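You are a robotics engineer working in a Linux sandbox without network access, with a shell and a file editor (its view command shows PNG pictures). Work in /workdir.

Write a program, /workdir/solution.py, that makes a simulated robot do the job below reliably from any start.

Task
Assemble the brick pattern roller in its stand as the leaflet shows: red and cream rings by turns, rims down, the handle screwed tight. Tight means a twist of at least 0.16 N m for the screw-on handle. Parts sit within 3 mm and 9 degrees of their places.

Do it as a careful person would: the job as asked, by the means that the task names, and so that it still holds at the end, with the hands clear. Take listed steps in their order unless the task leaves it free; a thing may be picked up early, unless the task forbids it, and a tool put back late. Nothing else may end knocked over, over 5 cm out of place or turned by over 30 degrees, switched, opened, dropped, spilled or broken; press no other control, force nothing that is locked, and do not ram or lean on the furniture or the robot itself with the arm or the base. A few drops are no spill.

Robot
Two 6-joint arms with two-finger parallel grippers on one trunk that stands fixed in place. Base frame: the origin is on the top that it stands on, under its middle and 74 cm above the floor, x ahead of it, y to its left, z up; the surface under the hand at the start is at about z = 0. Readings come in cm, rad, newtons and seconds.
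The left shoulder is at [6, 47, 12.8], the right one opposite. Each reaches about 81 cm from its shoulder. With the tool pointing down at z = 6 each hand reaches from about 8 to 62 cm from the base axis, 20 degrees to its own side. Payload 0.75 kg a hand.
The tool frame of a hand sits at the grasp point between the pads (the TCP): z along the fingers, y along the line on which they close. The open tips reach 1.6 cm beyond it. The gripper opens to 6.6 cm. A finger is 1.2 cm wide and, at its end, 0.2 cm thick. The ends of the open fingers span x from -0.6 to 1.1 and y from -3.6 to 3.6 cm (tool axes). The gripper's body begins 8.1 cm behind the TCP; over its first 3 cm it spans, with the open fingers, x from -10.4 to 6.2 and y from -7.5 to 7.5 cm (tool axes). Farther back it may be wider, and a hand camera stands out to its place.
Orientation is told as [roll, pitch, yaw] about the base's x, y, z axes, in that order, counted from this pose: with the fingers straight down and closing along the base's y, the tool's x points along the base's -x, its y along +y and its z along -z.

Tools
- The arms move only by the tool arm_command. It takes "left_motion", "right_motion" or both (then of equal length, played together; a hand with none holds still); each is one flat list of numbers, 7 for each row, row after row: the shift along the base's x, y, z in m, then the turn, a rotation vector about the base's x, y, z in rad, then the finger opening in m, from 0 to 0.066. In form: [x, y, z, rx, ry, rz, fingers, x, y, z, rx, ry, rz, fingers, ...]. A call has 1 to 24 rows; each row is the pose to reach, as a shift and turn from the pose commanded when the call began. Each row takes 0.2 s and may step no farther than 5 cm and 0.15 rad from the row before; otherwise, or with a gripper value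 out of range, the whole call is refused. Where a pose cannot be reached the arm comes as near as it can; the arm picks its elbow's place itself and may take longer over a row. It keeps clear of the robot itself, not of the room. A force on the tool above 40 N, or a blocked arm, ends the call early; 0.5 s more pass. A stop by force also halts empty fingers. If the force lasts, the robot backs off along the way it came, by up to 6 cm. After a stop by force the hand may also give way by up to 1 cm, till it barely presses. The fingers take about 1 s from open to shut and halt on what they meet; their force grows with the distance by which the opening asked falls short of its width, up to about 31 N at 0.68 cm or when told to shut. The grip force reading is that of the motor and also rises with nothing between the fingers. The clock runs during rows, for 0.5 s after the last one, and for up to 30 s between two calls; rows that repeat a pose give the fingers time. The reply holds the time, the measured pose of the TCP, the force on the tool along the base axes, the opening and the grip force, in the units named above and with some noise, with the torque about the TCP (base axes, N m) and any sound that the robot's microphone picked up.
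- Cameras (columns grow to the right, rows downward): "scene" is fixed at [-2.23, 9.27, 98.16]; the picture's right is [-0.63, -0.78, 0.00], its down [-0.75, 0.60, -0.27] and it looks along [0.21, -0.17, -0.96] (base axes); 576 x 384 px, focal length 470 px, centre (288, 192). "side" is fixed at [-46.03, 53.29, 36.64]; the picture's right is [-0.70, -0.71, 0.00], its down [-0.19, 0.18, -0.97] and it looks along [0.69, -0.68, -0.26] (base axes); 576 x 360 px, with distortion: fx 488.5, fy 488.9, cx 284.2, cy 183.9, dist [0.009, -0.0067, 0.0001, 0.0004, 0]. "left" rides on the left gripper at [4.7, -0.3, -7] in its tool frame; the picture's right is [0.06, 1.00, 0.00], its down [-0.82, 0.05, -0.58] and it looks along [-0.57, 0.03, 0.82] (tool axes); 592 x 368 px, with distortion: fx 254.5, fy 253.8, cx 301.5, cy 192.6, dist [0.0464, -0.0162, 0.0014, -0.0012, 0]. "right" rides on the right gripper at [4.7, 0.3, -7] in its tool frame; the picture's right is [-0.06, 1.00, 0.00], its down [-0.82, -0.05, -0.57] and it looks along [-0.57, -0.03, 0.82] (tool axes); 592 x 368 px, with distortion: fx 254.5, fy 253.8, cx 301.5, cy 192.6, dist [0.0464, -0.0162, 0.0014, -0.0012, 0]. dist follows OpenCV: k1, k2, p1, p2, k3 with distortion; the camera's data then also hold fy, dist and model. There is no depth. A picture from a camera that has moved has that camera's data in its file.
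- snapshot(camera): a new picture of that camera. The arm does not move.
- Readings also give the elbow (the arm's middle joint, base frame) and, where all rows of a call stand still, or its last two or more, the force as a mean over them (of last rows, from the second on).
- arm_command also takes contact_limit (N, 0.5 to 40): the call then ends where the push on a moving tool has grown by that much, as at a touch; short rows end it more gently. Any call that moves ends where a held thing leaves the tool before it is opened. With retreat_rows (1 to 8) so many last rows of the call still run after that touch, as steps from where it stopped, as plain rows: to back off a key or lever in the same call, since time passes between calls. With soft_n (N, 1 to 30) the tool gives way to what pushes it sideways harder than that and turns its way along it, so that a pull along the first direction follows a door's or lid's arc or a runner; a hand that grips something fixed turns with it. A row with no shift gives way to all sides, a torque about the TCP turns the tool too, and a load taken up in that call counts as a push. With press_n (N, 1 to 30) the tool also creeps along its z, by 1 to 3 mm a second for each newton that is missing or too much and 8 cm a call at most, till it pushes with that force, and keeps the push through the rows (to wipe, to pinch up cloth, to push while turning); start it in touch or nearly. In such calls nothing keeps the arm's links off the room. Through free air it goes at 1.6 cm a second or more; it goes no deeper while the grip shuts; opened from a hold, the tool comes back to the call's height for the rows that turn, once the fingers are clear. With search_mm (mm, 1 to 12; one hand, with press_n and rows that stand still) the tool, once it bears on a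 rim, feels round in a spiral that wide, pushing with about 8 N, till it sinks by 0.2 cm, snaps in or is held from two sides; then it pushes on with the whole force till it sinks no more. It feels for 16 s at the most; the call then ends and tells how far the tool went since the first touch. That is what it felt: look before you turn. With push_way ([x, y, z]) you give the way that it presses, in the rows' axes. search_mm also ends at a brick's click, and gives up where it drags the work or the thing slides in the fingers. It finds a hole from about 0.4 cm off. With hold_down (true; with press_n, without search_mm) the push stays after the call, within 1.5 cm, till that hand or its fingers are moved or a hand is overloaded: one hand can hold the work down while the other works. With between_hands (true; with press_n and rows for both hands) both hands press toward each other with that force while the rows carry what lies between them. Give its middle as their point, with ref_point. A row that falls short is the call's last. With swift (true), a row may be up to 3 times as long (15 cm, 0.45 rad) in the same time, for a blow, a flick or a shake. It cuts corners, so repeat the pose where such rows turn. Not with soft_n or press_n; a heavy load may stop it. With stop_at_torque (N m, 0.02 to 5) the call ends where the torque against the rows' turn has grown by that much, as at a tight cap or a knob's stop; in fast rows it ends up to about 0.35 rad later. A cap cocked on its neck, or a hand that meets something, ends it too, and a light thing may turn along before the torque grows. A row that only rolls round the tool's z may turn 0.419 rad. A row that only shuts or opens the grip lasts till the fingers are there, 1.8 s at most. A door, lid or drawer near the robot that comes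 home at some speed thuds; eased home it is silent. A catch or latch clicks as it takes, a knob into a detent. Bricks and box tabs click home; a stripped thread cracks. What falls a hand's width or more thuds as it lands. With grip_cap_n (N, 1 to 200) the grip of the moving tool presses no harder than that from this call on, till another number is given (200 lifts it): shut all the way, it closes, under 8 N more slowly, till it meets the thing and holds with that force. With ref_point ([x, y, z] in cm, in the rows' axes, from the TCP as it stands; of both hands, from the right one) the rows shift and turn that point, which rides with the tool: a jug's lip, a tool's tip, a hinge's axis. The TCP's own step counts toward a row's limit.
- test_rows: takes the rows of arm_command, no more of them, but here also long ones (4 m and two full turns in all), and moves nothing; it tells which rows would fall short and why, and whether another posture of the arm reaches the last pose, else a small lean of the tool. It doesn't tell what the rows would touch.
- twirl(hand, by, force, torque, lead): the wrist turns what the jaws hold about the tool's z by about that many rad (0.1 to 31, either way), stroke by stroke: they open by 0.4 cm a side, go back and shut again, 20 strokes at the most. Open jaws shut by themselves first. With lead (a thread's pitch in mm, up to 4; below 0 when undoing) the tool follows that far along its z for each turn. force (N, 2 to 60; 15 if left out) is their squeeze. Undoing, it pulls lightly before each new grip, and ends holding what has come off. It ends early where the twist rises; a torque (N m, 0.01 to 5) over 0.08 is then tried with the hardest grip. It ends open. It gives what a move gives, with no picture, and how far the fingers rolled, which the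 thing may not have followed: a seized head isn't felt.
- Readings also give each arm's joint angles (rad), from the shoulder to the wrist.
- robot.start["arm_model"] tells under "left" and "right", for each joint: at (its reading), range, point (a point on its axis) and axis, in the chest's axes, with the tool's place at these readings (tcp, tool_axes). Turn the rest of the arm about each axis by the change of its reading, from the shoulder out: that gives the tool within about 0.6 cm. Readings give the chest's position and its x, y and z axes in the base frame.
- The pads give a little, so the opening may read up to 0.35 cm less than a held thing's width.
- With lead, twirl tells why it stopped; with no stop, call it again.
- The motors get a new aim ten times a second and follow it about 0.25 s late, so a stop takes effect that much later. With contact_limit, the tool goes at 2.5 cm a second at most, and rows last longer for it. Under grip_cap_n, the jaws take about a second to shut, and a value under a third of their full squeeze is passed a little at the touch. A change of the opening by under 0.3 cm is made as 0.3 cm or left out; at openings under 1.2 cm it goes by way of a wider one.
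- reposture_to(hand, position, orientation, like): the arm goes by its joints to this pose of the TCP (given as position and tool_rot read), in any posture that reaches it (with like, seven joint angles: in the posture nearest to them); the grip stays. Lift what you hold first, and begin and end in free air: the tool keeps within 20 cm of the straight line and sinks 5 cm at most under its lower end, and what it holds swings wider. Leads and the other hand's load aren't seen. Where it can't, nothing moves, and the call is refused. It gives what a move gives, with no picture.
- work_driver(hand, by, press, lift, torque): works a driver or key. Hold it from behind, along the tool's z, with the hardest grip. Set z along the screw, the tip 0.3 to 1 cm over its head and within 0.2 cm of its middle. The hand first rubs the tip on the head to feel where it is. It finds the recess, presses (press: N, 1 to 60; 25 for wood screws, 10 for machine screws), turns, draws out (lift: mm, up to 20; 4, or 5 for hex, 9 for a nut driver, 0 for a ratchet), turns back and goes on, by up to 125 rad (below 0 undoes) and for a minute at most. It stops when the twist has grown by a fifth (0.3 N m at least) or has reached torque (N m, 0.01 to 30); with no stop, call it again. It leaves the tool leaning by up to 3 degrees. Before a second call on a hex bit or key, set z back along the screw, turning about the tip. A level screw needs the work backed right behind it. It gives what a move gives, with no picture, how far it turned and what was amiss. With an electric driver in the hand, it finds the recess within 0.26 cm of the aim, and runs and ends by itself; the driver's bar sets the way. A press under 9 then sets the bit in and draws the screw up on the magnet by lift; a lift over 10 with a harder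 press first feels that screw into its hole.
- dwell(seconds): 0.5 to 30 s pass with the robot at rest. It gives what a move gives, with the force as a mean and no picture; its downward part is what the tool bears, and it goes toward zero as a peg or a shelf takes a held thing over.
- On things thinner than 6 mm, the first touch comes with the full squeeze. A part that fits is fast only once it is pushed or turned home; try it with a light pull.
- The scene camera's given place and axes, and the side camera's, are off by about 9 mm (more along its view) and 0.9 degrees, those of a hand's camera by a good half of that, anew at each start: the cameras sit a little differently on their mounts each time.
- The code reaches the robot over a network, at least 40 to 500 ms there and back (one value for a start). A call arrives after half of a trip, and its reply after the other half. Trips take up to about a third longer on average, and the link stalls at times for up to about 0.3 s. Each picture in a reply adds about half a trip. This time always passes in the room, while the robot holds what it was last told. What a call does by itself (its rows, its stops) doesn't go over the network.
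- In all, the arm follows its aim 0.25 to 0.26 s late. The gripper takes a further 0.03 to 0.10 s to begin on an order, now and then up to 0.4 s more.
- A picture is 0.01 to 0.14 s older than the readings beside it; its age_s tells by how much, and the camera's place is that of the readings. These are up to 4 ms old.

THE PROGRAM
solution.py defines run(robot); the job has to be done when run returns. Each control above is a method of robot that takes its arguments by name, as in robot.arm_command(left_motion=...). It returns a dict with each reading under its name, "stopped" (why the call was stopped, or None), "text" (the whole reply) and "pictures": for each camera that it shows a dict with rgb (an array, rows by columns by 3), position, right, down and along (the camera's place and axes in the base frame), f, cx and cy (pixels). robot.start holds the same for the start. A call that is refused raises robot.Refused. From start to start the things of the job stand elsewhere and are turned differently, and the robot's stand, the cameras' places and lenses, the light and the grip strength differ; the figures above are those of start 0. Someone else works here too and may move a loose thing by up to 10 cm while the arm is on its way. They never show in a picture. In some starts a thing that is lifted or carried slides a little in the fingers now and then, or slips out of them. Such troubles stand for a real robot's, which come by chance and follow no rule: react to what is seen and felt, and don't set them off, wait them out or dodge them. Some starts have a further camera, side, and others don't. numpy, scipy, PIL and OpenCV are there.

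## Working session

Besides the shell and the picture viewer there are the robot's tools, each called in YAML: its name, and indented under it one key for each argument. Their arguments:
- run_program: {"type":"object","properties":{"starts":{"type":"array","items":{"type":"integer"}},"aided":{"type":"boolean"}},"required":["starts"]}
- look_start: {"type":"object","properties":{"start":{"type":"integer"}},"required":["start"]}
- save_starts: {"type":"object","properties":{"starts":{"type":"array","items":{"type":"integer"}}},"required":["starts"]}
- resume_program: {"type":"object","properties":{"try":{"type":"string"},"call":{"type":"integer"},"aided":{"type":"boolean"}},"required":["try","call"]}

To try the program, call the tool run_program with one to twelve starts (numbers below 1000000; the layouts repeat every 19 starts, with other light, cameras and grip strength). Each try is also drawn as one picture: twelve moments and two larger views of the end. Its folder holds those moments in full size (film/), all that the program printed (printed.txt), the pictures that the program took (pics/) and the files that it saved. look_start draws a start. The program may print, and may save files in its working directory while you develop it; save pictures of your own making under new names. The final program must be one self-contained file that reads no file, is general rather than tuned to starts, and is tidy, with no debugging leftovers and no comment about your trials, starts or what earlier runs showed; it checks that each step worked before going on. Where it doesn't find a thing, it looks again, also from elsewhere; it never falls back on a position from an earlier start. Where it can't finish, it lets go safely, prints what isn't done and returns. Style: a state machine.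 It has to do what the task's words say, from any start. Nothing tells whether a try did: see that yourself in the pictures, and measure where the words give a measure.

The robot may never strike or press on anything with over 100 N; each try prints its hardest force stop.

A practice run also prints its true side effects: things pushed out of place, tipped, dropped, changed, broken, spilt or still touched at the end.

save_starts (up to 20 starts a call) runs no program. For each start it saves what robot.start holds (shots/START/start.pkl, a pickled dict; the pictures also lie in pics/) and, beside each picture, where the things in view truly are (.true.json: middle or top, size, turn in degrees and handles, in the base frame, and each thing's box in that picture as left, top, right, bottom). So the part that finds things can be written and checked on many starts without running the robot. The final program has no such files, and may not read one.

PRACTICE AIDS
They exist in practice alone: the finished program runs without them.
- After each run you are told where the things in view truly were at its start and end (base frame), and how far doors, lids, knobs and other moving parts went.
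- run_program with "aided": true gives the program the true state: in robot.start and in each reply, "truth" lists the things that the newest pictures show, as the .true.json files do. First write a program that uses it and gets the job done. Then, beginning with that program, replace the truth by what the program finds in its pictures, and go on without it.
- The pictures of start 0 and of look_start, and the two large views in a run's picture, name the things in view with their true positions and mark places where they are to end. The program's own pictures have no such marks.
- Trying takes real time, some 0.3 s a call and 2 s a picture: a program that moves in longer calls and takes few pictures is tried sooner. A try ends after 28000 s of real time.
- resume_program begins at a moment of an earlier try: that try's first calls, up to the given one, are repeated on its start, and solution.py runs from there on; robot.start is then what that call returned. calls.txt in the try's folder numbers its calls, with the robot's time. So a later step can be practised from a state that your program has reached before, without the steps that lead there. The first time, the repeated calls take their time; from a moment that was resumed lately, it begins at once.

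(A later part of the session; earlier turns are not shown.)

```bash
cd /workdir && sed -n 1,300p src/job.py
```

```text
from planner import *

STEPS = [AXLE, DISC] + 3 * [RED_RING, CREAM_RING] + [DISC, HANDLE]
PATIENCE = 10         # setbacks allowed for one part
DEAR = 12             # a plan that costs more is too cramped: the part is first laid down elsewhere
LOOSE = np.array((0.4, 0.4, 0.4, 0.02, 0.02, 0.03))
UNSEEN = np.array((0.35, 0.35, 0.15, 0.03, 0.03, 0.06))    # doubt about the held part's place beside the work (cm, rad),
SEEN = np.array((0.12, 0.12, 0.12, 0.015, 0.015, 0.025))   # before and after a look at them both
OUTLIER = 20          # the chi square beyond which a sight is left out
SEATED = 0.35         # a part that is seen higher above its seat than this is not on it (cm)
ROUND_BY = 1.1        # how far round the work the free hand goes for a second view (rad)
THREAD = 0.55         # how high above its seat the handle rests on the stud (cm)
FIRST_TURN = 0.8      # how far it is turned before the hand first lets go (rad)
PULL = 0.7            # how far it is then lifted to see that it holds (cm)
TIGHT = 0.28          # twist to reach (N m): the 0.16 asked for, and a margin for the wrist's friction
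MOST_TURNS = 9        # the thread has about six
PUSH = 0.35           # how far below the handle the hand aims while it turns it (cm)

# Where a hand looks on its tour: the share of the way from its board to the stand, cm farther ahead,
# and the hand's lean sideways, lean forward, roll and distance.
TOUR = [(0.2, 0, (0, 0, 0, 30)), (0.2, 0, (0.35, -0.2, 0.9, 27)), (-0.4, 16, (0, 0, 0, 30)), (0.0, 14, (0, -0.1, 0, 30)),
        (0.7, 14, (0, 0, 0, 30)), (0.5, 0, (-0.35, 0.1, -0.9, 29)), (0.9, 0, (0, 0.4, 0, 30)), (0.9, 0, (0.3, 0, -0.7, 27)),
        (0.6, 0, (-0.3, -0.2, 0.6, 27))]


def fuse(sights):
    """The best step from several measured ones with their information, leaving out one that is far from the
    rest. Gives it with its doubt sideways (cm), and whether all agree."""
    options = []
    for left_out in range(-1, len(sights)):
        rest = [sight for k, sight in enumerate(sights) if k != left_out]
        scatter = np.linalg.inv(sum(information for _, information in rest) + 0.01 * np.eye(6))
        best = scatter @ sum((information @ step for step, information in rest), np.zeros(6))
        misfit = sum((step - best) @ information @ (step - best) for step, information in rest)
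        options.append((misfit + OUTLIER * (left_out >= 0), best, np.sqrt(np.trace(scatter[:2, :2])), left_out < 0))
    log('  misfits', np.array([option[0] for option in options]))  # DEV
    return min(options, key=lambda option: option[0])[1:]


class Job:
    """The state machine. Each state is a method that returns the name of the next state."""

    def __init__(self, robot):
        self.link = Link(robot)
        self.arms = [Arm(self.link, "left"), Arm(self.link, "right")]
        self.world = World(self.arms)
        self.survey, self.planner = Survey(self.world), Planner(self.world)
        self.done, self.released, self.threaded, self.tight, self.setbacks = 0, False, False, False, []
        self.arm, self.plan, self.shifting, self.part, self.turn = self.arms[0], None, False, None, 0.0
        self.roller = self.watched_from = self.scene_pose = self.aside = self.stroke_end = self.stroke = None

    def run(self, state="get_bearings"):
        while state:
            checkpoint(self, state)  # DEV
            state = getattr(self, state)()

    def trouble(self, what, state):
        """Note a setback, and name the state that deals with it."""
        arm = self.arm
        if arm.load and not arm.holding:
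            what = "the %s slipped out of the fingers" % arm.load.kind.name
            state = "check" if norm((arm.tool @ arm.hold - self.seat()[0])[:2, 3]) < 2 else "look_round"
            self.let_go()
        self.setbacks.append(what)
        arm.shunned.append(arm.posture)
        log('TROUBLE', what, '->', state)  # DEV
        return state if len(self.setbacks) <= PATIENCE else "give_up"

    # Looking round

    def park(self, arm):
        return np.abs(arm.posture - PARKED).max() < 0.15 or self.world.travel(arm, PARKED)

    def view(self, arm, target, wish, **options):
        """A list of the view (arm, joint readings, picture) of a point, if the arm gets there. After setbacks it
        looks from a little elsewhere each time."""
        wish = wish + CHANCE.normal(size=4) * (0.15, 0.15, 0.4, 1.5) * (len(self.setbacks) > 1)
        posture = self.world.viewpoint(arm, target, wish, floor=LOOKING_FLOOR)
        arm.opening = OPEN
        if posture is None or not self.world.travel(arm, posture, LOOKING_FLOOR):
            return []
        return [(arm, arm.reading, arm.picture(**options))]

    def tour(self, arm, **options):
        board = min(self.world.all(BOARD), key=lambda t: norm(t.pose[:3, 3] - arm.chain.shoulder))
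        ends = np.array([board.pose[:3, 3], self.world.one(STAND).pose[:3, 3]])
        views = sum((self.view(arm, (1 - share, share) @ ends + (ahead, 0, 0), wish, **options) for share, ahead, wish in TOUR), [])
        self.park(arm)
        return views

    def overview(self, finder):
        """Have the finder look at the scene camera's picture, and if that fails, also at pictures from the free
        hands. Gives the scene's picture if it succeeds."""
        for arm in (self.arm, self.world.mate(self.arm)):
            self.park(arm)
        scene = self.link.picture("scene")
        if self.scene_pose is not None:
            scene.pose = self.scene_pose
        if finder([scene]):
            return scene
        pictures = [scene]
        for arm in (arm for arm in self.arms if arm.load is None):
            for share in (0.4, 0.1):
                target = np.array([22, share * arm.chain.shoulder[1], 0])
                pictures += [picture for _, _, picture in self.view(arm, target, (0, 0, 0, 40))]
            self.park(arm)
        return scene if finder(pictures) else None

    def get_bearings(self):
        """Find the furniture and calibrate the arms and the cameras on it."""
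        for arm in self.arms if not self.setbacks else ():
            arm.slide(raised(arm.tool, 4))
            arm.swing(PARKED)
            arm.find_waist_limit()
        scene = self.overview(self.survey.furniture)
        if scene is None:
            return self.trouble("the boards or the stand are not to be seen", "get_bearings")
        views = [view for arm in self.arms for view in self.tour(arm, hide_fingers=False)]
        dump('survey', dict(start=self.link.robot.start))  # DEV
        if not Calibration(self.world).run(views):
            return self.trouble("the hands' cameras showed too little", "get_bearings")
        align(scene, self.world.all(BOARD, STAND), (1, 1, 1, 0.015, 0.015, 0.015))
        self.scene_pose = scene.pose
        return self.take_stock([picture for _, _, picture in views], scene)

    def look_round(self):
        """Find everything anew."""
        before, work = self.world.one(STAND).pose, self.work()[1:]
        scene = self.overview(self.survey.furniture)
        for thing in work:
            thing.pose = self.world.one(STAND).pose @ inv(before) @ thing.pose
        self.world.things += [thing for thing in work if thing not in self.world.things]
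        if scene is None:
            return self.trouble("the boards or the stand are not to be seen", "look_round")
        pictures = [picture for arm in self.arms for _, _, picture in self.tour(arm)]
        for thing in self.world.all(BOARD, STAND):
            pose = best_fit(nearest(pictures, thing) + [scene], thing.shape, thing.pose, np.array(FLAT), tries=4)[0]
            if thing.kind is STAND:
                self.move_work(pose)
            thing.pose = pose
        return self.take_stock(pictures, scene)

    def take_stock(self, pictures, scene):
        """Find the loose parts. For those that the tour didn't show, look where the scene camera suggests."""
        self.survey.leaflet(pictures + [scene])
        self.survey.holder(pictures)
        missing = self.survey.parts(pictures, STEPS[self.done + self.threaded:])
        for kind in dict.fromkeys(missing):
            for pose in self.survey.guesses([scene], kind, 2):
                arm = min(self.arms, key=lambda arm: norm(pose[:3, 3] - arm.chain.shoulder))
                self.park(self.world.mate(arm))
                for roll in (-0.5, 0.5):
                    pictures += [picture for _, _, picture in self.view(arm, pose[:3, 3], (0, 0, roll, 26))]
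        missing = self.survey.parts(pictures, missing)
        compare(self)  # DEV
        return "check" if self.released and STEPS[self.done] in missing else "choose"

    def find_stand(self):
        """Find the stand anew, with the part still in the hand."""
        def finder(pictures):
            stands = self.survey.plates(pictures, STAND, 1, self.world.all(BOARD))
            for stand in stands:
                self.move_work(stand.pose)
            return bool(stands)

        return "carry" if self.overview(finder) else self.trouble("the stand is not to be seen", "find_stand")

    # The work

    def work(self):
        """The stand and what is mounted on it."""
        return [self.world.one(STAND)] + [self.roller] * bool(self.done) + [self.part] * self.threaded

    def move_work(self, pose):
        """Take note of a new pose of the stand."""
        shift = pose @ inv(self.world.one(STAND).pose)
        for thing in self.work():
            thing.pose = shift @ thing.pose

    def seat(self):
        """The pose in which the next part is to sit, and how high above it the part is clear of the work."""
        if not self.done:
            return self.world.one(STAND).pose @ frame(SOCKET_FLOOR * UP), SOCKET_TOP - SOCKET_FLOOR
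        height = COLLAR_TOP + sum(kind.height for kind in STEPS[1:self.done])
        return self.roller.pose @ frame(height * UP), AXLE.height - height

    def routes(self):
        """The poses [station, route] that the next part may go through: above the work, then seated, and for
        the handle a first turn."""
        (seat, clear), handle = self.seat(), STEPS[self.done] is HANDLE
        turns = np.arange(24) * np.pi / 12 if handle else np.arange(4) * QUARTER
        stations = [(clear + 3, 0), (0, 0)] + [(0, -FIRST_TURN)] * handle
        return np.array([seat @ upright(0, 0, height, turns + turn) for height, turn in stations])

    # Taking a part

    def choose(self):
        """Choose the next part, the hand for it and the hold."""
        if self.threaded:
            return "take_handle"
        kind = STEPS[self.done]
        parts = self.world.all(kind)
        plans = [self.planner.transfer(part, HOLDS[kind], self.routes()) for part in parts]
        self.released, self.shifting = False, not any(plan.cost < (np.inf if self.setbacks else DEAR) for plan in plans)
        if self.shifting:
            plans = [self.planner.transfer(part, SHIFTING_HOLDS[kind]) for part in parts]
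        if not any(np.isfinite(plan.cost) for plan in plans):
            return self.trouble("no %s is within sight and reach" % kind.name, "look_round")
        self.plan = min(plans, key=lambda plan: plan.cost)
        return "pick"

    def reach(self, plan):
        """Bring the open fingers round a part, looking at it twice on the way, and shut them. None if that
        worked, else the state to go on in."""
        arm, part = plan.arm, plan.part
        log('plan', part.kind.name, '%.1f' % plan.cost, arm.side, 'lean', round(np.degrees(np.arccos(-plan.hold[2, 2]))), part.pose[:3, 3], plan.posture)  # DEV
        self.arm, self.part, arm.grasp, arm.opening = arm, part, plan.grasp, plan.grasp.opening
        if not (self.park(self.world.mate(arm)) and self.world.travel(arm, plan.posture)):
            return self.trouble("the way to the %s is blocked" % part.kind.name, "look_round")
        for back in (2.5, 0):
            before, picture = part.pose, arm.picture()
            merit = self.survey.confirm(picture, part)
            log('look', part.kind.name, '%.2f %.2f' % (merit, part.support), step_between(before, part.pose))  # DEV
            show('pick', picture, (part.shape, part.pose, self.world.screens(part))); compare(self, [part])  # DEV
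            if merit < 0.9 or abs(step_between(before, part.pose)[5]) > 0.25:
                arm.back_off(2.5 - back)
                return self.trouble("the %s is not as it was seen" % part.kind.name, "look_round" if merit < 0.9 else "choose")
            goal = part.pose @ inv(plan.hold) @ frame(-back * UP)
            if not arm.settle(goal, 0.3, goal @ frame(-UP)):
                arm.back_off(APPROACH - back)
                return self.trouble("the fingers did not get round the " + part.kind.name, "choose")
        log('at grasp', step_between(part.pose @ inv(plan.hold), arm.tool))  # DEV
        arm.grip(0)
        log('gripped', arm.width)  # DEV
        if not plan.grasp.fits(arm.width, plan.hold):
            arm.grip(plan.grasp.opening)
            arm.back_off(APPROACH)
            return self.trouble("the fingers missed the %s" % part.kind.name, "look_round")
        arm.hold = inv(arm.tool) @ part.pose
        return None

    def pick(self):
        failure = self.reach(self.plan)
        if failure:
            return failure
        arm, part, (seat, clear) = self.arm, self.part, self.seat()
        offset, arm.load = (inv(seat) @ part.pose)[:3, 3], part
        arm.slide(raised(arm.tool, max(LIFT, (clear + 1.5 - offset[2]) * (norm(offset[:2]) < 2))))
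        if self.look_at_load() is None:
            return self.trouble("the %s is not to be seen in the fingers" % part.kind.name, "set_down")
        return self.trouble("the %s lay awkwardly" % part.kind.name, "set_down") if self.shifting else "carry"

    def look_at_load(self):
        """Take a picture and see in it how the part lies in the fingers. None if it doesn't show the part."""
        arm, part = self.arm, self.part
        picture = arm.picture()
        arm.square_up()
        pose, support, _ = seek([picture], part.shape, arm.tool @ arm.hold, np.repeat((0.2, 0.05), 3))
        log('in hand %.2f' % support, step_between(arm.hold, inv(arm.tool) @ pose), 'width', arm.width)  # DEV
        if support < 0.5: show('hand', picture, (part.shape, pose))  # DEV
        if support < 0.3 or not arm.holding:
            return None
        part.pose, arm.hold = pose, inv(arm.tool) @ pose
        return picture

    def set_down(self):
        """Lay the held part on a free place, from which it can be taken to the work if there is one."""
        return "choose" if self.lay_aside() else self.trouble("the %s could not be laid down" % self.part.kind.name, "set_down")

    def lay_aside(self):
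        arm, part, routes = self.arm, self.part, self.planner.spots(self.part)
        costs, postures = self.planner.route(arm, routes)
        costs += 0.05 * apart(routes[1], part.pose)
        options = []
        for route in CHANCE.permutation(np.flatnonzero(costs < costs.min() + 4))[:80]:
            part.pose = routes[1, route]
            options.append((costs[route] + min(self.planner.transfer(part, HOLDS[part.kind], self.routes()).cost, 100), route))
        log('spots', routes.shape[1], len(options), sorted(options)[:3], routes[1, min(options)[1]][:3, 2:].T if options else '')  # DEV
        if not (options and self.park(self.world.mate(arm)) and self.world.travel(arm, postures[min(options)[1], 0])):
            return False
        self.look_at_load()
        part.pose = routes[1, min(options)[1]]
        arm.slide(part.pose @ inv(arm.hold), free=False)
        self.let_go()
        return True

    def let_go(self):
        self.arm.load = None
        self.arm.grip(self.arm.grasp.opening)
        self.arm.back_off(4)

    # Putting it on

    def carry(self):
        """Take the part to above the work, and the other hand to where it can watch."""
        arm, routes = self.arm, self.routes()
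        costs, postures = self.planner.route(arm, routes)
        log('route', costs.min())  # DEV
        if costs.min() > DEAR:
            return self.trouble("the %s can't be put on as it is held" % self.part.kind.name, "set_down")
```

```bash
cd /workdir && sed -n 300,570p src/job.py
```

```text
            return self.trouble("the %s can't be put on as it is held" % self.part.kind.name, "set_down")
        self.turn = yaw_of(inv(self.seat()[0]) @ routes[1, costs.argmin()])
        above = postures[costs.argmin(), 0]
        if not ((np.abs(above - arm.posture).max() < 0.5 or self.park(self.world.mate(arm))) and self.world.travel(arm, above)):
            return self.trouble("the way to the stand is blocked", "find_stand")
        self.watch(postures[costs.argmin()])
        return "insert"

    def watch(self, postures, round_by=0.0):
        """Take the free hand to where it sees the work from the side, clear of some postures of the other."""
        watcher, (seat, clear) = self.world.mate(self.arm), self.seat()
        wish = (0, 0.5, 0, 24) + CHANCE.normal(size=4) * (0.15, 0.15, 0.3, 1) * (len(self.setbacks) > 1)
        posture = self.world.viewpoint(watcher, raised(seat, clear - 1)[:3, 3], wish, round_by, floor=7, other=postures)
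        watcher.opening, self.watched_from = OPEN, round_by
        if posture is not None and np.abs(posture - watcher.posture).max() > 0.1:
            self.world.travel(watcher, posture)

    def side_picture(self):
        picture = self.world.mate(self.arm).picture()
        for hull in Fingers(self.arm.width).hulls():
            picture.block(carry(self.arm.tool, hull), 3)
        return picture

    def find_work(self, picture):
        """Fit the roller, or the bare stand, in one picture: its pose, its support and its information."""
        stand, screen = self.world.one(STAND), (self.part.shape, self.part.pose)
        whole = stand.shape.joined(self.roller.shape, SOCKET_FLOOR) if self.done else stand.shape
        pose, support, information = seek([picture], whole, stand.pose, LOOSE, [screen])
        log('  work %.2f' % support, step_between(stand.pose, pose))  # DEV
        self.shown = [(whole, pose, [screen])]  # DEV
        if self.done:
            pose, _, information = fit([picture], self.roller.shape, pose @ inv(stand.pose) @ self.roller.pose,
                                       (0.1, 0.1, 0.1, 0.015, 0.015, 0.03), [(stand.shape, pose), screen])
        return pose, support, information

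    def sight(self, picture):
        """A list of the step from where the held part should be beside the work to where it is, with its
        information, if a picture shows both."""
        work, part = self.work()[-1], self.part
        pose, support, information = self.find_work(picture)
        expected = pose @ inv(work.pose) @ part.pose
        held, borne, own = seek([picture], part.shape, expected, LOOSE, [(work.shape, pose)])
        lever, ray = adjoint(inv(expected) @ pose), np.r_[(inv(expected) @ picture.pose)[:3, 3], 0, 0, 0]
        scatter = (np.linalg.inv(own) + lever @ np.linalg.inv(information) @ lever.T + np.outer(ray, ray) * 0.02 ** 2
                   + np.diag(np.repeat((0.05, 0.012), 3) ** 2))
        log('  sight %.2f %.2f' % (support, borne), step_between(expected, held), np.sqrt(np.diag(scatter)))  # DEV
        show('sight', picture, *self.shown, (part.shape, held, [(work.shape, pose)]))  # DEV
        return [(step_between(expected, held), np.linalg.inv(scatter))] if support > 0.45 and borne > 0.35 else []

    def sight_work(self, spread):
        """Place the work anew by how both hands' cameras show it beside the held part; where that leaves doubt,
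        the free hand also looks from another side. False if they don't show it."""
        arm, part, before, own = self.arm, self.part, self.arm.hold, self.look_at_load()
        if own is None:
            return False
        sights = [(step_between(arm.hold, before), np.diag(1 / spread ** 2))] + self.sight(own) + self.sight(self.side_picture())
        step, doubt, agreed = fuse(sights)
        if doubt > 0.14 or not agreed:
            self.watch([arm.posture, arm.chain.posture(self.tool_at(0), arm.posture)], ROUND_BY - self.watched_from)
            sights += self.sight(self.side_picture())
            step, doubt, _ = fuse(sights)
        if len(sights) < 2 or doubt > 1 or not arm.holding:
            return False
        self.move_work(frame(-part.pose[:3, :3] @ step[:3]) @ self.world.one(STAND).pose)
        arm.hold = arm.hold @ frame(rotation=rot(step[3:]))
        log('fused', step, '%.2f' % doubt, 'offset', self.offset()); compare(self, [part, self.work()[-1]])  # DEV
        return True

    def tool_at(self, height, aside=(0, 0, 0)):
        return frame(aside) @ self.seat()[0] @ upright(0, 0, height, self.turn) @ inv(self.arm.hold)

    def offset(self):
        """Where the held part is from its seat, in the seat's axes."""
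        return step_between(self.seat()[0] @ upright(0, 0, 0, self.turn), self.arm.tool @ self.arm.hold)

    def insert(self):
        """Line the part up over the work by sight.

        At a touch the hand gives way forward, so it aims a little short; after setbacks also a little off at random.
        """
        arm, name, clear = self.arm, self.part.kind.name, self.seat()[1]
        short = 0.015 * (arm.hold[:3, 2] @ arm.hold[:3, 3]) * arm.tool[:3, 2]
        self.aside = (short + CHANCE.normal(size=3) * 0.1 * (len(self.setbacks) > 1)) * (1, 1, 0)
        for gap, spread in ((1.4, UNSEEN), (0.8, SEEN)):
            if not self.sight_work(spread):
                return self.trouble("the work is not to be seen below the " + name, "find_stand")
            if not arm.settle(self.tool_at(clear + gap, self.aside), 0.1):
                return self.trouble("the %s met something above the work" % name, "carry")
        return "start_thread" if self.part.kind is HANDLE else "lower"

    def lift_off(self, what):
        """Lift the part clear of the work for another try."""
        self.arm.slide(raised(self.arm.tool, self.seat()[1] + 3 - self.offset()[2]), free=False)
        return self.trouble("the %s %s" % (self.part.kind.name, what), "carry")

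    def lower(self):
        """Lower the part step by step while it follows. The axle is let go only once it is seen in its socket."""
        arm, clear, push = self.arm, self.seat()[1], 0.0
        for height in np.unique(np.r_[clear - np.array([0.3, 0.8, 1.4, 2.0]), np.arange(clear - 3, 0.5, -1.5), 0].clip(0))[::-1]:
            arm.slide(self.tool_at(height - push, self.aside * (height > clear - 1)), free=False)
            reached = self.offset()[2]
            push = np.clip(push + 0.7 * (reached - height), -0.4, 0.4)
            log('  lower %.1f' % height, self.offset(), self.link.readings[arm.side + '_wrist_force'])  # DEV
            if not arm.holding or reached > max(height + 0.55, clear - 1.6):
                return self.lift_off("did not go on")
            if reached > height + 0.6:
                break
        if self.part.kind is AXLE:
            offset = self.find_mounted()
            if offset is None or offset[2, 3] > clear - 1.5:
                return self.lift_off("is not to be seen in its socket")
        self.let_go()
        return "check"

    def find_mounted(self):
        """Look from the side for the part on the work. Gives its pose in the seat's frame, if it is there."""
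        part, (seat, clear), picture = self.part, self.seat(), self.side_picture()
        work, part.pose = self.work()[bool(self.done)], seat @ upright(0, 0, 0, self.turn)
        pose, seen, _ = self.find_work(picture)
        picture.pose, screens, found = work.pose @ inv(pose) @ picture.pose, [(work.shape, work.pose)], []
        for height in np.arange(0, clear + 0.3, 0.2):
            pose, support, _ = fit([picture], part.shape, seat @ upright(0, 0, height, self.turn),
                                   (0.04, 0.04, 0.15, 0.025, 0.025, 0.1), screens, (4, 3, 2, 2))
            merit = 1.5 * support + 0.5 * part.kind.pattern.score([picture], pose[None], 0.35, screens)[0]
            found.append((merit - 0.05 * ((inv(seat) @ pose)[2, 3] > SEATED), pose))
        merit, part.pose = max(found, key=lambda item: item[0])
        _last[0] = picture  # DEV
        log('check', part.kind.name, '%.2f %.2f %.2f' % (seen, merit, found[0][0]), (inv(seat) @ part.pose)[:3, 3], 'tilt %.1f' % np.degrees(tilt_of(inv(seat) @ part.pose)))  # DEV
        show('check', picture, (work.shape, work.pose, [(part.shape, part.pose)]), (part.shape, part.pose, screens)); compare(self, [part, work])  # DEV
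        return inv(seat) @ part.pose if seen > 0.35 and merit > 0.8 else None

    def check(self):
        """See whether the part that was let go is in its place; in doubt, also from another side."""
        part, seat, self.released = self.part, self.seat()[0], True
        for round_by in (self.watched_from, ROUND_BY - self.watched_from):
            self.watch([self.arm.posture], round_by)
            offset = self.find_mounted()
            if offset is not None and offset[2, 3] < SEATED + THREAD * (part.kind is HANDLE and not self.tight):
                break
        if offset is None:
            return self.trouble("the %s is not to be seen on the work" % part.kind.name, "look_round")
        self.released = False
        self.world.things = [thing for thing in self.world.things if thing is not part] + [part]
        if part.kind is HANDLE:
            self.threaded = True
            return "take_handle" if not self.tight else "finish" if offset[2, 3] < SEATED else "give_up"
        if offset[2, 3] > SEATED:
            self.plan, self.shifting = self.planner.transfer(part, HOLDS[part.kind], self.routes()), False
            return self.trouble("the %s is stuck on its way" % part.kind.name, "pick" if self.plan.arm else "check")
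        part.pose = seat
        if self.done:
            self.roller.shape = self.roller.shape.joined(part.shape, (inv(self.roller.pose) @ seat)[2, 3])
            self.world.things.remove(part)
        else:
            self.roller = part
        self.done, self.setbacks = self.done + 1, []
        null_merit(self)  # DEV
        for arm in self.arms:
            arm.shunned.clear()
        return "choose"

    # Screwing the handle on

    def arc(self, end, start, stop, push):
        """Postures that turn the held handle between two angles, counted from a pose of it."""
        postures = [self.arm.posture]
        for turn in np.linspace(start, stop, int(abs(stop - start) / 0.095) + 2)[1:]:
            postures.append(self.arm.chain.posture(end @ upright(0, 0, -push, turn) @ inv(self.arm.hold), postures[-1]))
        return postures[1:]

    def start_thread(self):
        """Set the handle on the stud and give it a first turn. It is let go only if it holds in a light pull."""
        arm, (seat, clear) = self.arm, self.seat()
        for height in (clear + 0.2, THREAD - PUSH - 0.15):
            arm.slide(self.tool_at(height, self.aside), free=False)
            log('  lower %.1f' % height, self.offset(), self.link.readings[arm.side + '_wrist_force'])  # DEV
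        if norm(self.offset()[:2]) > 0.5:
            return self.lift_off("missed the stud")
        resting = seat @ upright(0, 0, THREAD, self.turn)
        if not (arm.follow(self.arc(resting, 0, -FIRST_TURN, PUSH + 0.15), free=False) and self.pull()):
            arm.follow(self.arc(resting, self.offset()[5], 0.2, 0), free=False)
            return self.lift_off("did not take the thread")
        self.turn -= FIRST_TURN
        log('  turned', self.offset(), self.link.readings[arm.side + '_wrist_force']); self.side_picture(); compare(self, [self.part, self.roller])  # DEV
        self.let_go()
        return "check"

    def pull(self):
        """Whether the roller is seen to come along when the handle is lifted a little."""
        arm, start, before = self.arm, self.arm.tool, self.find_work(self.side_picture())[0]
        arm.slide(raised(start, PULL), free=False)
        picture, lift = self.side_picture(), arm.tool[2, 3] - start[2, 3]
        fits = [fit([picture], self.roller.shape, raised(before, height), (0.1, 0.1, 0.08, 0.02, 0.02, 0.03), reaches=(3, 2, 2))
                for height in np.linspace(0, lift, 5)]
        rise = max(fits, key=lambda found: found[1])[0][2, 3] - before[2, 3]
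        log('  pull %.2f %.2f' % (lift, rise), np.array([f[1] for f in fits]), self.link.readings[arm.side + '_wrist_force']); compare(self, [self.part, self.roller])  # DEV
        arm.slide(raised(start, -0.1), free=False)
        return rise > 0.4 * lift > 0

    def take_handle(self):
        """Take the handle anew, with the hand and the hold that turn it best."""
        handle = self.part
        plan, end, self.stroke = self.planner.strokes(handle)
        if not np.isfinite(plan.cost):
            return self.trouble("neither hand can turn the handle", "look_round")
        handle.pose = upright(*handle.pose[:3, 3], end + self.stroke - (end + self.stroke - yaw_of(handle.pose)) % QUARTER)
        first = plan.arm.chain.posture(handle.pose @ inv(plan.hold) @ frame(-APPROACH * UP), plan.posture)
        failure = self.reach(plan._replace(posture=first))
        if failure:
            return failure
        middle = handle.kind.height / 2 * UP
        self.arm.hold, self.stroke_end = plan.hold, upright(*(carry(handle.pose, [middle])[0] - middle), end)
        return "screw"

    def angle(self):
        """How much of a stroke is left."""
        return self.stroke / 2 + wrap(yaw_of(inv(self.stroke_end) @ self.arm.tool @ self.arm.hold) - self.stroke / 2)

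    def screw(self):
        """Turn the handle stroke by stroke, and in small steps once the twist rises, till it is tight."""
        arm, angle, turned, small_steps, idle = self.arm, self.angle(), 0.0, 0, [0.0]
        while turned < 2 * np.pi * MOST_TURNS and small_steps < 20 and not self.tight:
            if angle < 0.03:
                arm.grip(arm.grasp.opening)
                arm.follow(self.arc(self.stroke_end, angle, self.stroke - 0.1, 0))
                arm.settle(self.stroke_end @ upright(0, 0, 0, self.stroke) @ inv(arm.hold), 0.35)
                arm.grip(0)
                angle = self.stroke
                if not arm.grasp.fits(arm.width, arm.hold):
                    break
            goal = max(0, angle - (0.05 if small_steps else QUARTER))
            limit = {} if small_steps else {"stop_at_torque": 0.16}
            free = arm.follow(self.arc(self.stroke_end, angle, goal, PUSH), free=False, **limit)
            goal = goal if free else self.angle()
            turned, angle, twist = turned + angle - goal, goal, arm.twist / arm.hold[2, 2]
            rise = twist - np.median(idle)
            small_steps, self.tight = (small_steps + 1) * (not free or rise > 0.1), rise > TIGHT
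            idle += [twist] * (not small_steps)
            log('stroke %.2f turns %.2f' % (angle, turned / 2 / np.pi), free, 'twist %.3f rise %.3f' % (twist, rise), step_between(self.stroke_end @ upright(0, 0, 0, angle), arm.tool @ arm.hold), arm.width, self.link.readings[arm.side + '_wrist_force']); truths(self)  # DEV
        self.let_go()
        self.turn = yaw_of(inv(self.seat()[0]) @ self.stroke_end) + angle
        return "check" if self.tight else self.trouble("the handle did not come tight", "check")

    # Ending

    def finish(self):
        for arm in (self.arm, self.world.mate(self.arm)):
            self.park(arm)
        print("The roller is assembled, and its handle is tight.")

    def give_up(self):
        """Let go safely, and tell what is not done."""
        arm = self.arm
        if arm.load and not self.lay_aside() and self.world.travel(arm, self.plan.posture):
            arm.back_off(-APPROACH)
        if not arm.opening:
            self.let_go()
        for arm in (arm, self.world.mate(arm)):
            self.park(arm)
        left = ["put on the " + kind.name for kind in STEPS[self.done + self.threaded:]] + ["screw the handle tight"]
        print("Stopped: %s. Not done: %s." % ((self.setbacks or ["the handle is not seated"])[-1], ", ".join(left)))


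def run(robot):
    Job(robot).run()
```

```bash
cd /workdir && cat src/arm.py src/planner.py src/kinematics.py
```

```text
from kinds import *
from kinematics import *

OPEN = 6.6
TIP = np.array([0.5, 0.0, 1.6])                              # middle of the fingertips in the tool's frame
# How far each joint's aim has to lead it (rad) against friction and weight, going backward and forward.
LEADS = np.array([(-2.5, 2.5), (-24, -3.0), (-17, -0.5), (-2.0, 6.3), (-4.0, 4.5), (-3.0, 5.0)]) * 1e-3


def burden(posture):
    """The factor on each joint's lead: the shoulder bears more the farther it leans out."""
    return np.array([1, max(0.4, 1 + posture[1]), 1, 1, 1, 1])


class Link:
    """The robot and its newest readings."""

    def __init__(self, robot):
        self.robot, self.readings = robot, robot.start

    def call(self, control, **arguments):
        """Make a move. False if it was refused or cut short."""
        try:
            self.readings = getattr(self.robot, control)(**arguments)
        except self.robot.Refused:
            log('REFUSED', control, _tb.format_exc().split('Refused: ')[-1][:300], str(arguments)[:400])  # DEV
            return False
        return self.readings["stopped"] is None and "out of reach" not in self.readings["text"]

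    def picture(self, camera):
        data = self.robot.snapshot(camera=camera)
        self.shot = data  # DEV
        return Picture(data["pictures"][camera], 120.0 if camera == "scene" else 28.0)


class Fingers:
    """The two fingers at one opening, in the tool's frame."""

    spacing = 0.2
    EDGES = [((1.125, 1.526, -3.1), (0.486, 0.22, 0), 16), ((0.486, 0, 0), (-0.486, 0, 0), 8),
             ((-0.486, 0, 0), (-2.136, 0.457, -4.6), 16)]
    BULK = [(0.49, 0, 0), (0.49, 0.22, 0), (-0.49, 0, 0), (-0.49, 0.22, 0), (1.13, 1.55, -3.1), (-2.14, 0.46, -4.6),
            (1.4, 3.2, -5.2), (1.4, 2.3, -5.2), (-3.0, 0.7, -7.0), (-0.7, 4.0, -7.0)]

    def __init__(self, opening):
        self.sides = [lambda p, s=s: (np.array(p) + (0, opening / 2, 0)) * (1, s, 1) + TIP for s in (1, -1)]
        self.pattern = Pattern(*[line_rows(*[side(p) for p in (a, b)[::way]], 0, 0.15, BLACK, count)
                                 for side, way in zip(self.sides, (1, -1)) for a, b, count in self.EDGES])

    def outline(self, eye):
        rows = self.pattern.rows
        return rows[:, :3], rows[:, 3:6], np.ones(len(rows))

    def hulls(self):
        return [side(self.BULK) for side in self.sides]


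def hand_spheres(opening):
    """Spheres (x, y, z, radius) round the gripper and its camera, in the tool's frame."""
    half = opening / 2
    finger = [(0.2, half + 0.12, 1.25, 0.2), (0.8, half + 0.12, 1.25, 0.2), (0.4, half + 0.3, 0.4, 0.8),
              (0.2, half + 0.7, -1.3, 1.5), (0.0, half + 1.2, -3.8, 2.3), (0.0, half + 1.4, -6.5, 2.5)]
    body = [(0, y, -10, 3.0) for y in (-5.3, -2, 2, 5.3)] + [(4.6, 0, -9.2, 3.3), (-5, 0, -11, 3.2), (-8.2, 0, -11, 3.5),
                                                           (0, 0, -14.5, 4.2), (0, 0, -20, 4.2)]
    return np.array(finger + [(x, -y, z, r) for x, y, z, r in finger] + body)


class Arm:
    """One arm with its camera. Postures and poses are true ones: the readings plus the calibrated offsets."""

    def __init__(self, link, side):
        self.link, self.side, start = link, side, link.readings
        self.chain = Chain(start["arm_model"][side], np.array(start["chest position"]))
        read = frame(start[side + "_position"], Rotation.from_euler("xyz", start[side + "_tool_rot"]).as_matrix() @ DOWNWARD)
        self.mount = inv(read) @ Picture(start["pictures"][side]).pose
        self.offsets, self.opening, self.load, self.grasp, self.hold = np.zeros(6), OPEN, None, None, None
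        self.aim, self.astray, self.leads, self.ways = self.reading, False, LEADS.copy(), np.zeros(6, int)
        self.shunned = []

    @property
    def reading(self):
        return np.array(self.link.readings[self.side + "_joint angles"])[JOINTS]

    @property
    def posture(self):
        return self.reading + self.offsets

    @property
    def tool(self):
        return self.chain.tool(self.posture)

    @property
    def width(self):
        return self.link.readings[self.side + "_gripper_width"]

    @property
    def holding(self):
        """Whether the shut fingers are still as wide as the part that they took."""
        return self.width > self.grasp.width - 0.7

    @property
    def twist(self):
        """The torque on the tool about its own axis (N m)."""
        return float(self.chain.tool(self.reading)[:3, 2] @ self.link.readings[self.side + "_moment"])

    def spheres(self, postures, opening):
        """Middles and radii of spheres round the hand and the forearm, in the base frame."""
        elbow, wrist, tool = self.chain.links(postures)
        hand = hand_spheres(opening)
        forearm = [(wrist + share * (elbow - wrist))[..., None, :] for share in (0.2, 0.4, 0.7)]
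        return np.concatenate([carry(tool, hand[:, :3])] + forearm, -2), np.r_[hand[:, 3], 4.0, 4.0, 4.0]

    def picture(self, hide_fingers=True):
        picture = self.link.picture(self.side)
        picture.pose = self.tool @ self.mount
        for hull in Fingers(self.width).hulls() if hide_fingers else ():
            picture.block(carry(self.tool, hull), 3)
        return picture

    def follow(self, postures, stride=3.0, free=True, **options):
        """Go through the postures, at most stride cm a row, leading each joint by its lag. False if stopped.

        After a free move, what is left of the error goes into the leads for the next moves.
        """
        aims, here, passed = [self.aim], self.posture, self.posture
        for goal in postures:
            moving = np.abs(goal - passed) > 0.002
            self.ways, passed = np.where(moving, goal > passed, self.ways), np.where(moving, goal, passed)
            for posture in np.linspace(here, goal, self.strides(here, goal, stride) + 1)[1:]:
                aim = posture - self.offsets + self.leads[range(6), self.ways] * burden(posture)
                aims += list(np.linspace(aims[-1], aim, self.strides(aims[-1], aim, 4.0) + 1)[1:])
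            here = goal
        for first in range(1, len(aims), 24):
            if not self.send(aims[first:first + 24], **options):
                return False
        log('    miss', self.side, np.round(1000 * (self.posture - here)), 'lead', np.round(1000 * self.leads[range(6), self.ways]))  # DEV
        free = free and len(aims) > 1
        if free and self.astray:
            self.aim, self.astray = self.aim + self.posture - here, False
        elif free:
            self.leads[range(6), self.ways] += 0.7 * (here - self.posture) / burden(here)
            self.leads = np.clip(self.leads, LEADS - 0.018, LEADS + 0.018)
        return True

    def strides(self, start, goal, stride):
        """How many rows it takes between two postures, with at most stride cm or stride / 30 rad a row."""
        line = self.chain.tool(np.linspace(start, goal, 9))
        steps = step_between(line[:-1], line[1:])
        return int(8 * max(norm(steps[:, :3]).max(), 30 * norm(steps[:, 3:]).max()) / stride) + 1

    def rows(self, aims):
        origin, poses = self.chain.tool(self.aim), self.chain.tool(np.array(aims))
        rows = np.column_stack([(poses[:, :3, 3] - origin[:3, 3]) / 100, rotvec(poses[:, :3, :3] @ origin[:3, :3].T),
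                                np.full(len(poses), self.opening / 100)])
        return {self.side + "_motion": rows.ravel().tolist()}

    def send(self, aims, **options):
        done = self.link.call("arm_command", **self.rows(aims), **options)
        return self.arrive(aims[-1], done)

    def arrive(self, aim, done):
        """Keep track of the robot's aim. After a stop it is only roughly known, till a free move shows it."""
        self.aim, self.astray = (aim, self.astray) if done else (self.reading + LEADS.mean(1) * burden(self.reading), True)
        return done

    def find_waist_limit(self):
        """Ask how far the waist may turn toward the trunk before the robot counts it as meeting itself."""
        turns = np.linspace(1.15, 1.61, 24)
        text = self.link.robot.test_rows(**self.rows([np.r_[turn, self.aim[1:]] for turn in turns]))["text"]
        short = re.search(r"fall short: row (\d+)", text)
        self.chain.limits[0, 1] = (turns[max(0, int(short.group(1)) - 2)] if short else turns[-1]) - 0.02
        log('waist limit', self.chain.limits[0, 1], text[:200])  # DEV

    def swing(self, posture):
        """Go by the joints, for paths on which the wrist passes through straight."""
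        aim = posture - self.offsets + LEADS.mean(1) * burden(posture)
        pose = self.chain.tool(aim)
        done = self.link.call("reposture_to", hand=self.side, position=pose[:3, 3].tolist(), like=np.insert(aim, 2, 0).tolist(),
                              orientation=Rotation.from_matrix(pose[:3, :3] @ DOWNWARD).as_euler("xyz").tolist())
        self.astray &= not done
        return self.arrive(aim, done)

    def line(self, goal, start=None):
        """Postures along the straight line to a pose of the tool."""
        postures = [self.posture if start is None else start]
        pose = self.chain.tool(postures[0])
        step = step_between(pose, goal)
        count = int(max(norm(step[:3]) / 1.5, norm(step[3:]) / 0.1)) + 1
        for k in range(count):
            postures.append(self.chain.posture(nudge(pose, step * (k + 1) / count), postures[-1]))
        return postures[1:]

    def slide(self, goal, **options):
        return self.follow(self.line(goal), **options)

    def settle(self, goal, tolerance, start=None):
        """Bring the tool to a pose, within a tolerance (cm) if it can. Each correction takes a run-up in all
        joints, so that none sticks: from a start pose, or else from above. False if stopped."""
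        done = self.slide(goal)
        posture = self.chain.posture(goal, self.posture)
        run_up = self.chain.posture(raised(goal, 1.0) if start is None else start, posture) - posture
        run_up = posture + np.copysign(np.maximum(np.abs(run_up), 0.012), run_up)
        for _ in range(3):
            miss = step_between(goal, self.tool)
            log('  settle', _, miss)  # DEV
            if not done or (norm(miss[:3]) < tolerance and norm(miss[3:]) < tolerance / 8):
                break
            done = self.follow([run_up]) and self.follow([posture, posture])
        else: log('  settle end', step_between(goal, self.tool))  # DEV
        return done

    def back_off(self, distance):
        return self.slide(self.tool @ frame(-distance * UP))

    def square_up(self):
        """A square part on which the fingers have closed down to its width lies flat between them."""
        if self.grasp.square and self.width < self.grasp.width + 0.02:
            self.hold = self.hold @ upright(0, 0, 0, wrap(np.arctan2(self.hold[1, 1], self.hold[1, 0]), QUARTER))

    def grip(self, opening):
        """Open or shut the fingers and wait until they are at rest."""
        self.opening = opening
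        for _ in range(4):
            before = self.width
            self.send([self.aim])
            if abs(self.width - opening) < 0.1 or (_ and abs(self.width - before) < 0.04):
                break
from survey import *

APPROACH = 6.0
LIFT = 4.5

# A way to take a part: the hand, its kind of hold, the part's pose in the tool's frame, and the posture to start from.
Plan = namedtuple("Plan", "cost arm grasp hold posture part")


class Holds:
    """The ways to hold a kind of part: its poses in the tool's frame, and what speaks against each.

    The hand comes from above, turned about the part's axis and leaning about the line on which the fingers
    close (camera side down); it meets the axis at a height on the part, depth cm behind the fingertips. A
    square part is best taken by its flats. For a round one, the height is that of the fingertips' lower corners.
    """

    def __init__(self, width, turns, leans, heights, depth, best_lean, square=True):
        turn, lean, height = combinations(np.arange(turns) * 2 * np.pi / turns, np.radians(leans), heights)
        self.width, self.opening, self.square = width, min(OPEN, width + 2.4), square
        self.costs = np.abs(lean - np.radians(best_lean)) * 3 + 0.3 * np.abs(height - heights[0])
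        if square:
            self.costs += 5 * np.abs(np.sin(2 * turn))
        else:
            height = height + 0.49 * np.abs(np.sin(lean)) + depth * np.cos(lean)
        self.poses = frame(TIP - depth * UP) @ inv(frame(np.outer(height, UP), about_z(turn) @ about_y(-lean) @ DOWNWARD))

    def fits(self, width, hold):
        """Whether the fingers' opening is that of the part in a hold, or turned flat from it."""
        across = np.abs(hold[1, :2]).sum() if self.square else 1
        return self.width - 0.45 < width < self.width * across + 0.25


HOLDS = {kind: Holds(2 * kind.radius, 24, np.arange(-20, 51, 10), [0.15], 0.35, 20, square=False) for kind in WASHERS}
HOLDS[AXLE] = Holds(1.4, 16, np.arange(-90, 91, 5), [8.0, 9.5, 11.0], 0.8, 20)
HOLDS[HANDLE] = Holds(2.2, 4, np.arange(-100, 101, 5), [3.6], 1.3, 10)
SHIFTING_HOLDS = {**HOLDS, AXLE: Holds(2.15, 16, np.r_[-130:-50:10, 60:140:10], [3.2], 0.8, 90)}
TURNING_HOLDS = Holds(2.2, 1, np.arange(-50, 51, 5), [3.8], 1.3, 0)


class Planner:
    """Chooses hands, holds and postures."""

    def __init__(self, world):
        self.world = world

    def along(self, arm, tools, opening, ignore=()):
        """For tool poses [station, way]: the postures [wrist bend, station, way] and the cost [wrist bend, way]
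        of going through each way's stations."""
        postures, costs = self.world.rate(arm, tools, opening, ignore=ignore, other=[PARKED])
        jumps = np.abs(np.diff(postures, axis=1)).max((1, 3), initial=0)
        return postures, np.where(jumps < 1.5, costs.mean(1) + costs.max(1), np.inf)

    def taking(self, arm, thing, grasp):
        """Postures and costs for coming up to a part, taking it and lifting it."""
        tools = thing.pose @ inv(grasp.poses)
        postures, costs = self.along(arm, np.array([tools @ frame(-APPROACH * UP), tools, raised(tools, LIFT)]), grasp.opening)
        return postures, costs + grasp.costs

    def putting(self, arm, thing, grasp, holds, routes):
        """Postures [wrist bend, station, route, hold] and costs for taking a part along routes [station, route]."""
        tools = routes[:, :, None] @ inv(holds)
        postures, costs = self.along(arm, tools.reshape(len(routes), -1, 4, 4), grasp.opening, (thing,))
        return postures.reshape(2, *tools.shape[:3], 6), costs.reshape(2, *tools.shape[1:3])

    def transfer(self, thing, grasp, routes=None):
        """The best way to take a part, so that it can go along one of the routes if some are given."""
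        plans = [Plan(np.inf, None, grasp, None, None, None)]
        for arm in self.world.arms:
            postures, costs = self.taking(arm, thing, grasp)
            able = np.isfinite(costs.min(0))
            if able.any() and routes is not None:
                putting = self.putting(arm, thing, grasp, grasp.poses[able], routes)[1].min(1)
                costs[:, able] += np.minimum(putting, putting[::-1] + 1.5)
            bend, best = np.unravel_index(costs.argmin(), costs.shape)
            plans.append(Plan(costs.min(), arm, grasp, grasp.poses[best], postures[bend, 0, best], thing))
        return min(plans, key=lambda plan: plan.cost)

    def route(self, arm, routes):
        """The costs of the routes for the part that an arm holds, and the postures [route, station] on them."""
        postures, costs = self.putting(arm, arm.load, arm.grasp, arm.hold[None], routes)
        costs[int(arm.posture[4] > 0)] += 1.5
        return costs.min(0)[:, 0], postures[costs.argmin(0)[:, 0], :, np.arange(routes.shape[1]), 0]

    def spots(self, thing):
        """Routes [station, route] down to the free, level places where a part can be laid down."""
        kind, world = thing.kind, self.world
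        poses = places((10, world.one(LEAFLET).pose[0, 3] - 5, -46, 46), 4.0, [0], np.arange(12) * np.pi / 6)
        if kind is AXLE or (kind is HANDLE and tilt_of(thing.pose) > 1):
            poses = np.vstack([poses @ lying(0) @ upright(0, 0, 0, turn) for turn in np.arange(16) * QUARTER / 4])
        core = carry(poses, np.outer(np.linspace(0, kind.height, 4), UP))
        ground = world.ground(core[:, :, None] + (kind.radius + 1) * np.r_[np.eye(3)[:2], -np.eye(3)[:2]]).reshape(len(poses), -1)
        poses[:, 2, 3] += ground[:, 0] + 0.15
        room = np.min([t.shape.distance(carry(inv(t.pose), core.reshape(-1, 3) + UP)).reshape(len(poses), -1).min(1)
                       for t in world.things if t is not thing and t.kind is not BOARD], 0)
        poses = poses[(np.ptp(ground, axis=1) < 0.1) & (room > kind.radius + 3)]
        return np.array([raised(poses, LIFT + 2), poses])

    def strokes(self, handle):
        """The best way to turn the handle: a plan, the handle's yaw at which a stroke ends, and a stroke's length."""
        grasp, ends, options = TURNING_HOLDS, np.arange(24) * np.pi / 12, []
        for arm, length in itertools.product(self.world.arms, (QUARTER, 2 * QUARTER)):
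            stations = [(0, turn) for turn in np.arange(0, length + 0.01, QUARTER / 3)] + [(APPROACH, length)]
            routes = np.array([raised(upright(*handle.pose[:3, 3], ends + turn), height) for height, turn in stations])
            postures, costs = self.putting(arm, handle, grasp, grasp.poses, routes)
            costs += 2 * grasp.costs + np.pi / length
            bend, route, hold = np.unravel_index(costs.argmin(), costs.shape)
            plan = Plan(costs.min(), arm, grasp, grasp.poses[hold], postures[bend, -1, route, hold], handle)
            options.append((plan, ends[route], length))
        return min(options, key=lambda option: option[0].cost)
from geom import *

JOINTS = [0, 1, 3, 4, 5, 6]


class Chain:
    """An arm's waist, shoulder, elbow and three wrist joints. Works on one posture or on many at once."""

    def __init__(self, model, chest):
        points, tcp = np.array(model["point"])[JOINTS], np.array(model["tcp"])
        axes, at = np.array(model["axis"])[JOINTS], np.array(model["at"])[JOINTS]
        self.limits = np.array(model["range"])[JOINTS] + (0.08, -0.08)
        self.sense = np.sign(axes[0, 2])
        self.shoulder = points[1] + chest
        self.upper = (points[2] - points[1]) @ about_z(self.sense * at[0]) @ about_y(at[1])
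        self.fore, self.hand = np.linalg.norm(points[4] - points[2]), np.linalg.norm(tcp - points[4])

    def links(self, q):
        """The elbow, the wrist and the tool's pose."""
        waist = about_z(self.sense * q[..., 0])
        elbow = self.shoulder + waist @ about_y(q[..., 1]) @ self.upper
        fore = waist @ about_y(q[..., 1] + q[..., 2])
        wrist = elbow + self.fore * fore[..., 2]
        axes = fore @ about_z(self.sense * q[..., 3]) @ about_y(q[..., 4]) @ about_z(self.sense * q[..., 5])
        return elbow, wrist, frame(wrist + self.hand * axes[..., 2], axes)

    def tool(self, q):
        return self.links(q)[2]

    def solve(self, pose):
        """The two postures (wrist bent either way) that reach a pose, and the room left in the arm's reach."""
        to_wrist = pose[..., :3, 3] - self.hand * pose[..., :3, 2] - self.shoulder
        heading = np.arctan2(to_wrist[..., 1], to_wrist[..., 0])
        distance, upper = np.linalg.norm(to_wrist, axis=-1), np.linalg.norm(self.upper)
        bend = np.arccos(np.clip((distance ** 2 - upper ** 2 - self.fore ** 2) / (2 * upper * self.fore), -1, 1))
        lean = np.arccos(to_wrist[..., 2] / distance) - np.arctan2(self.fore * np.sin(bend),
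                                                                    upper + self.fore * np.cos(bend))
        crank = np.arctan2(self.upper[0], self.upper[2])
        rest = np.swapaxes(about_z(heading) @ about_y(lean + bend), -1, -2) @ pose[..., :3, :3]
        postures = []
        for way in (1, -1):
            first = np.arctan2(way * rest[..., 1, 2], way * rest[..., 0, 2])
            last = np.arctan2(way * rest[..., 2, 1], -way * rest[..., 2, 0])
            pitch = way * np.arccos(np.clip(rest[..., 2, 2], -1, 1))
            postures.append(np.stack([self.sense * heading, lean - crank, bend + crank,
                                      self.sense * first, pitch, self.sense * last], -1))
        return np.array(postures), upper + self.fore - distance

    def posture(self, pose, like):
        """The posture for one pose that is nearest to another."""
        postures = like + wrap(self.solve(pose)[0] - like)
        return postures[np.abs(postures - like).sum(1).argmin()]

    def slack(self, q):
        """How far (rad) the posture is from the nearest end of a joint's usable range."""
        return np.minimum(q - self.limits[:, 0], self.limits[:, 1] - q).min(-1)
```

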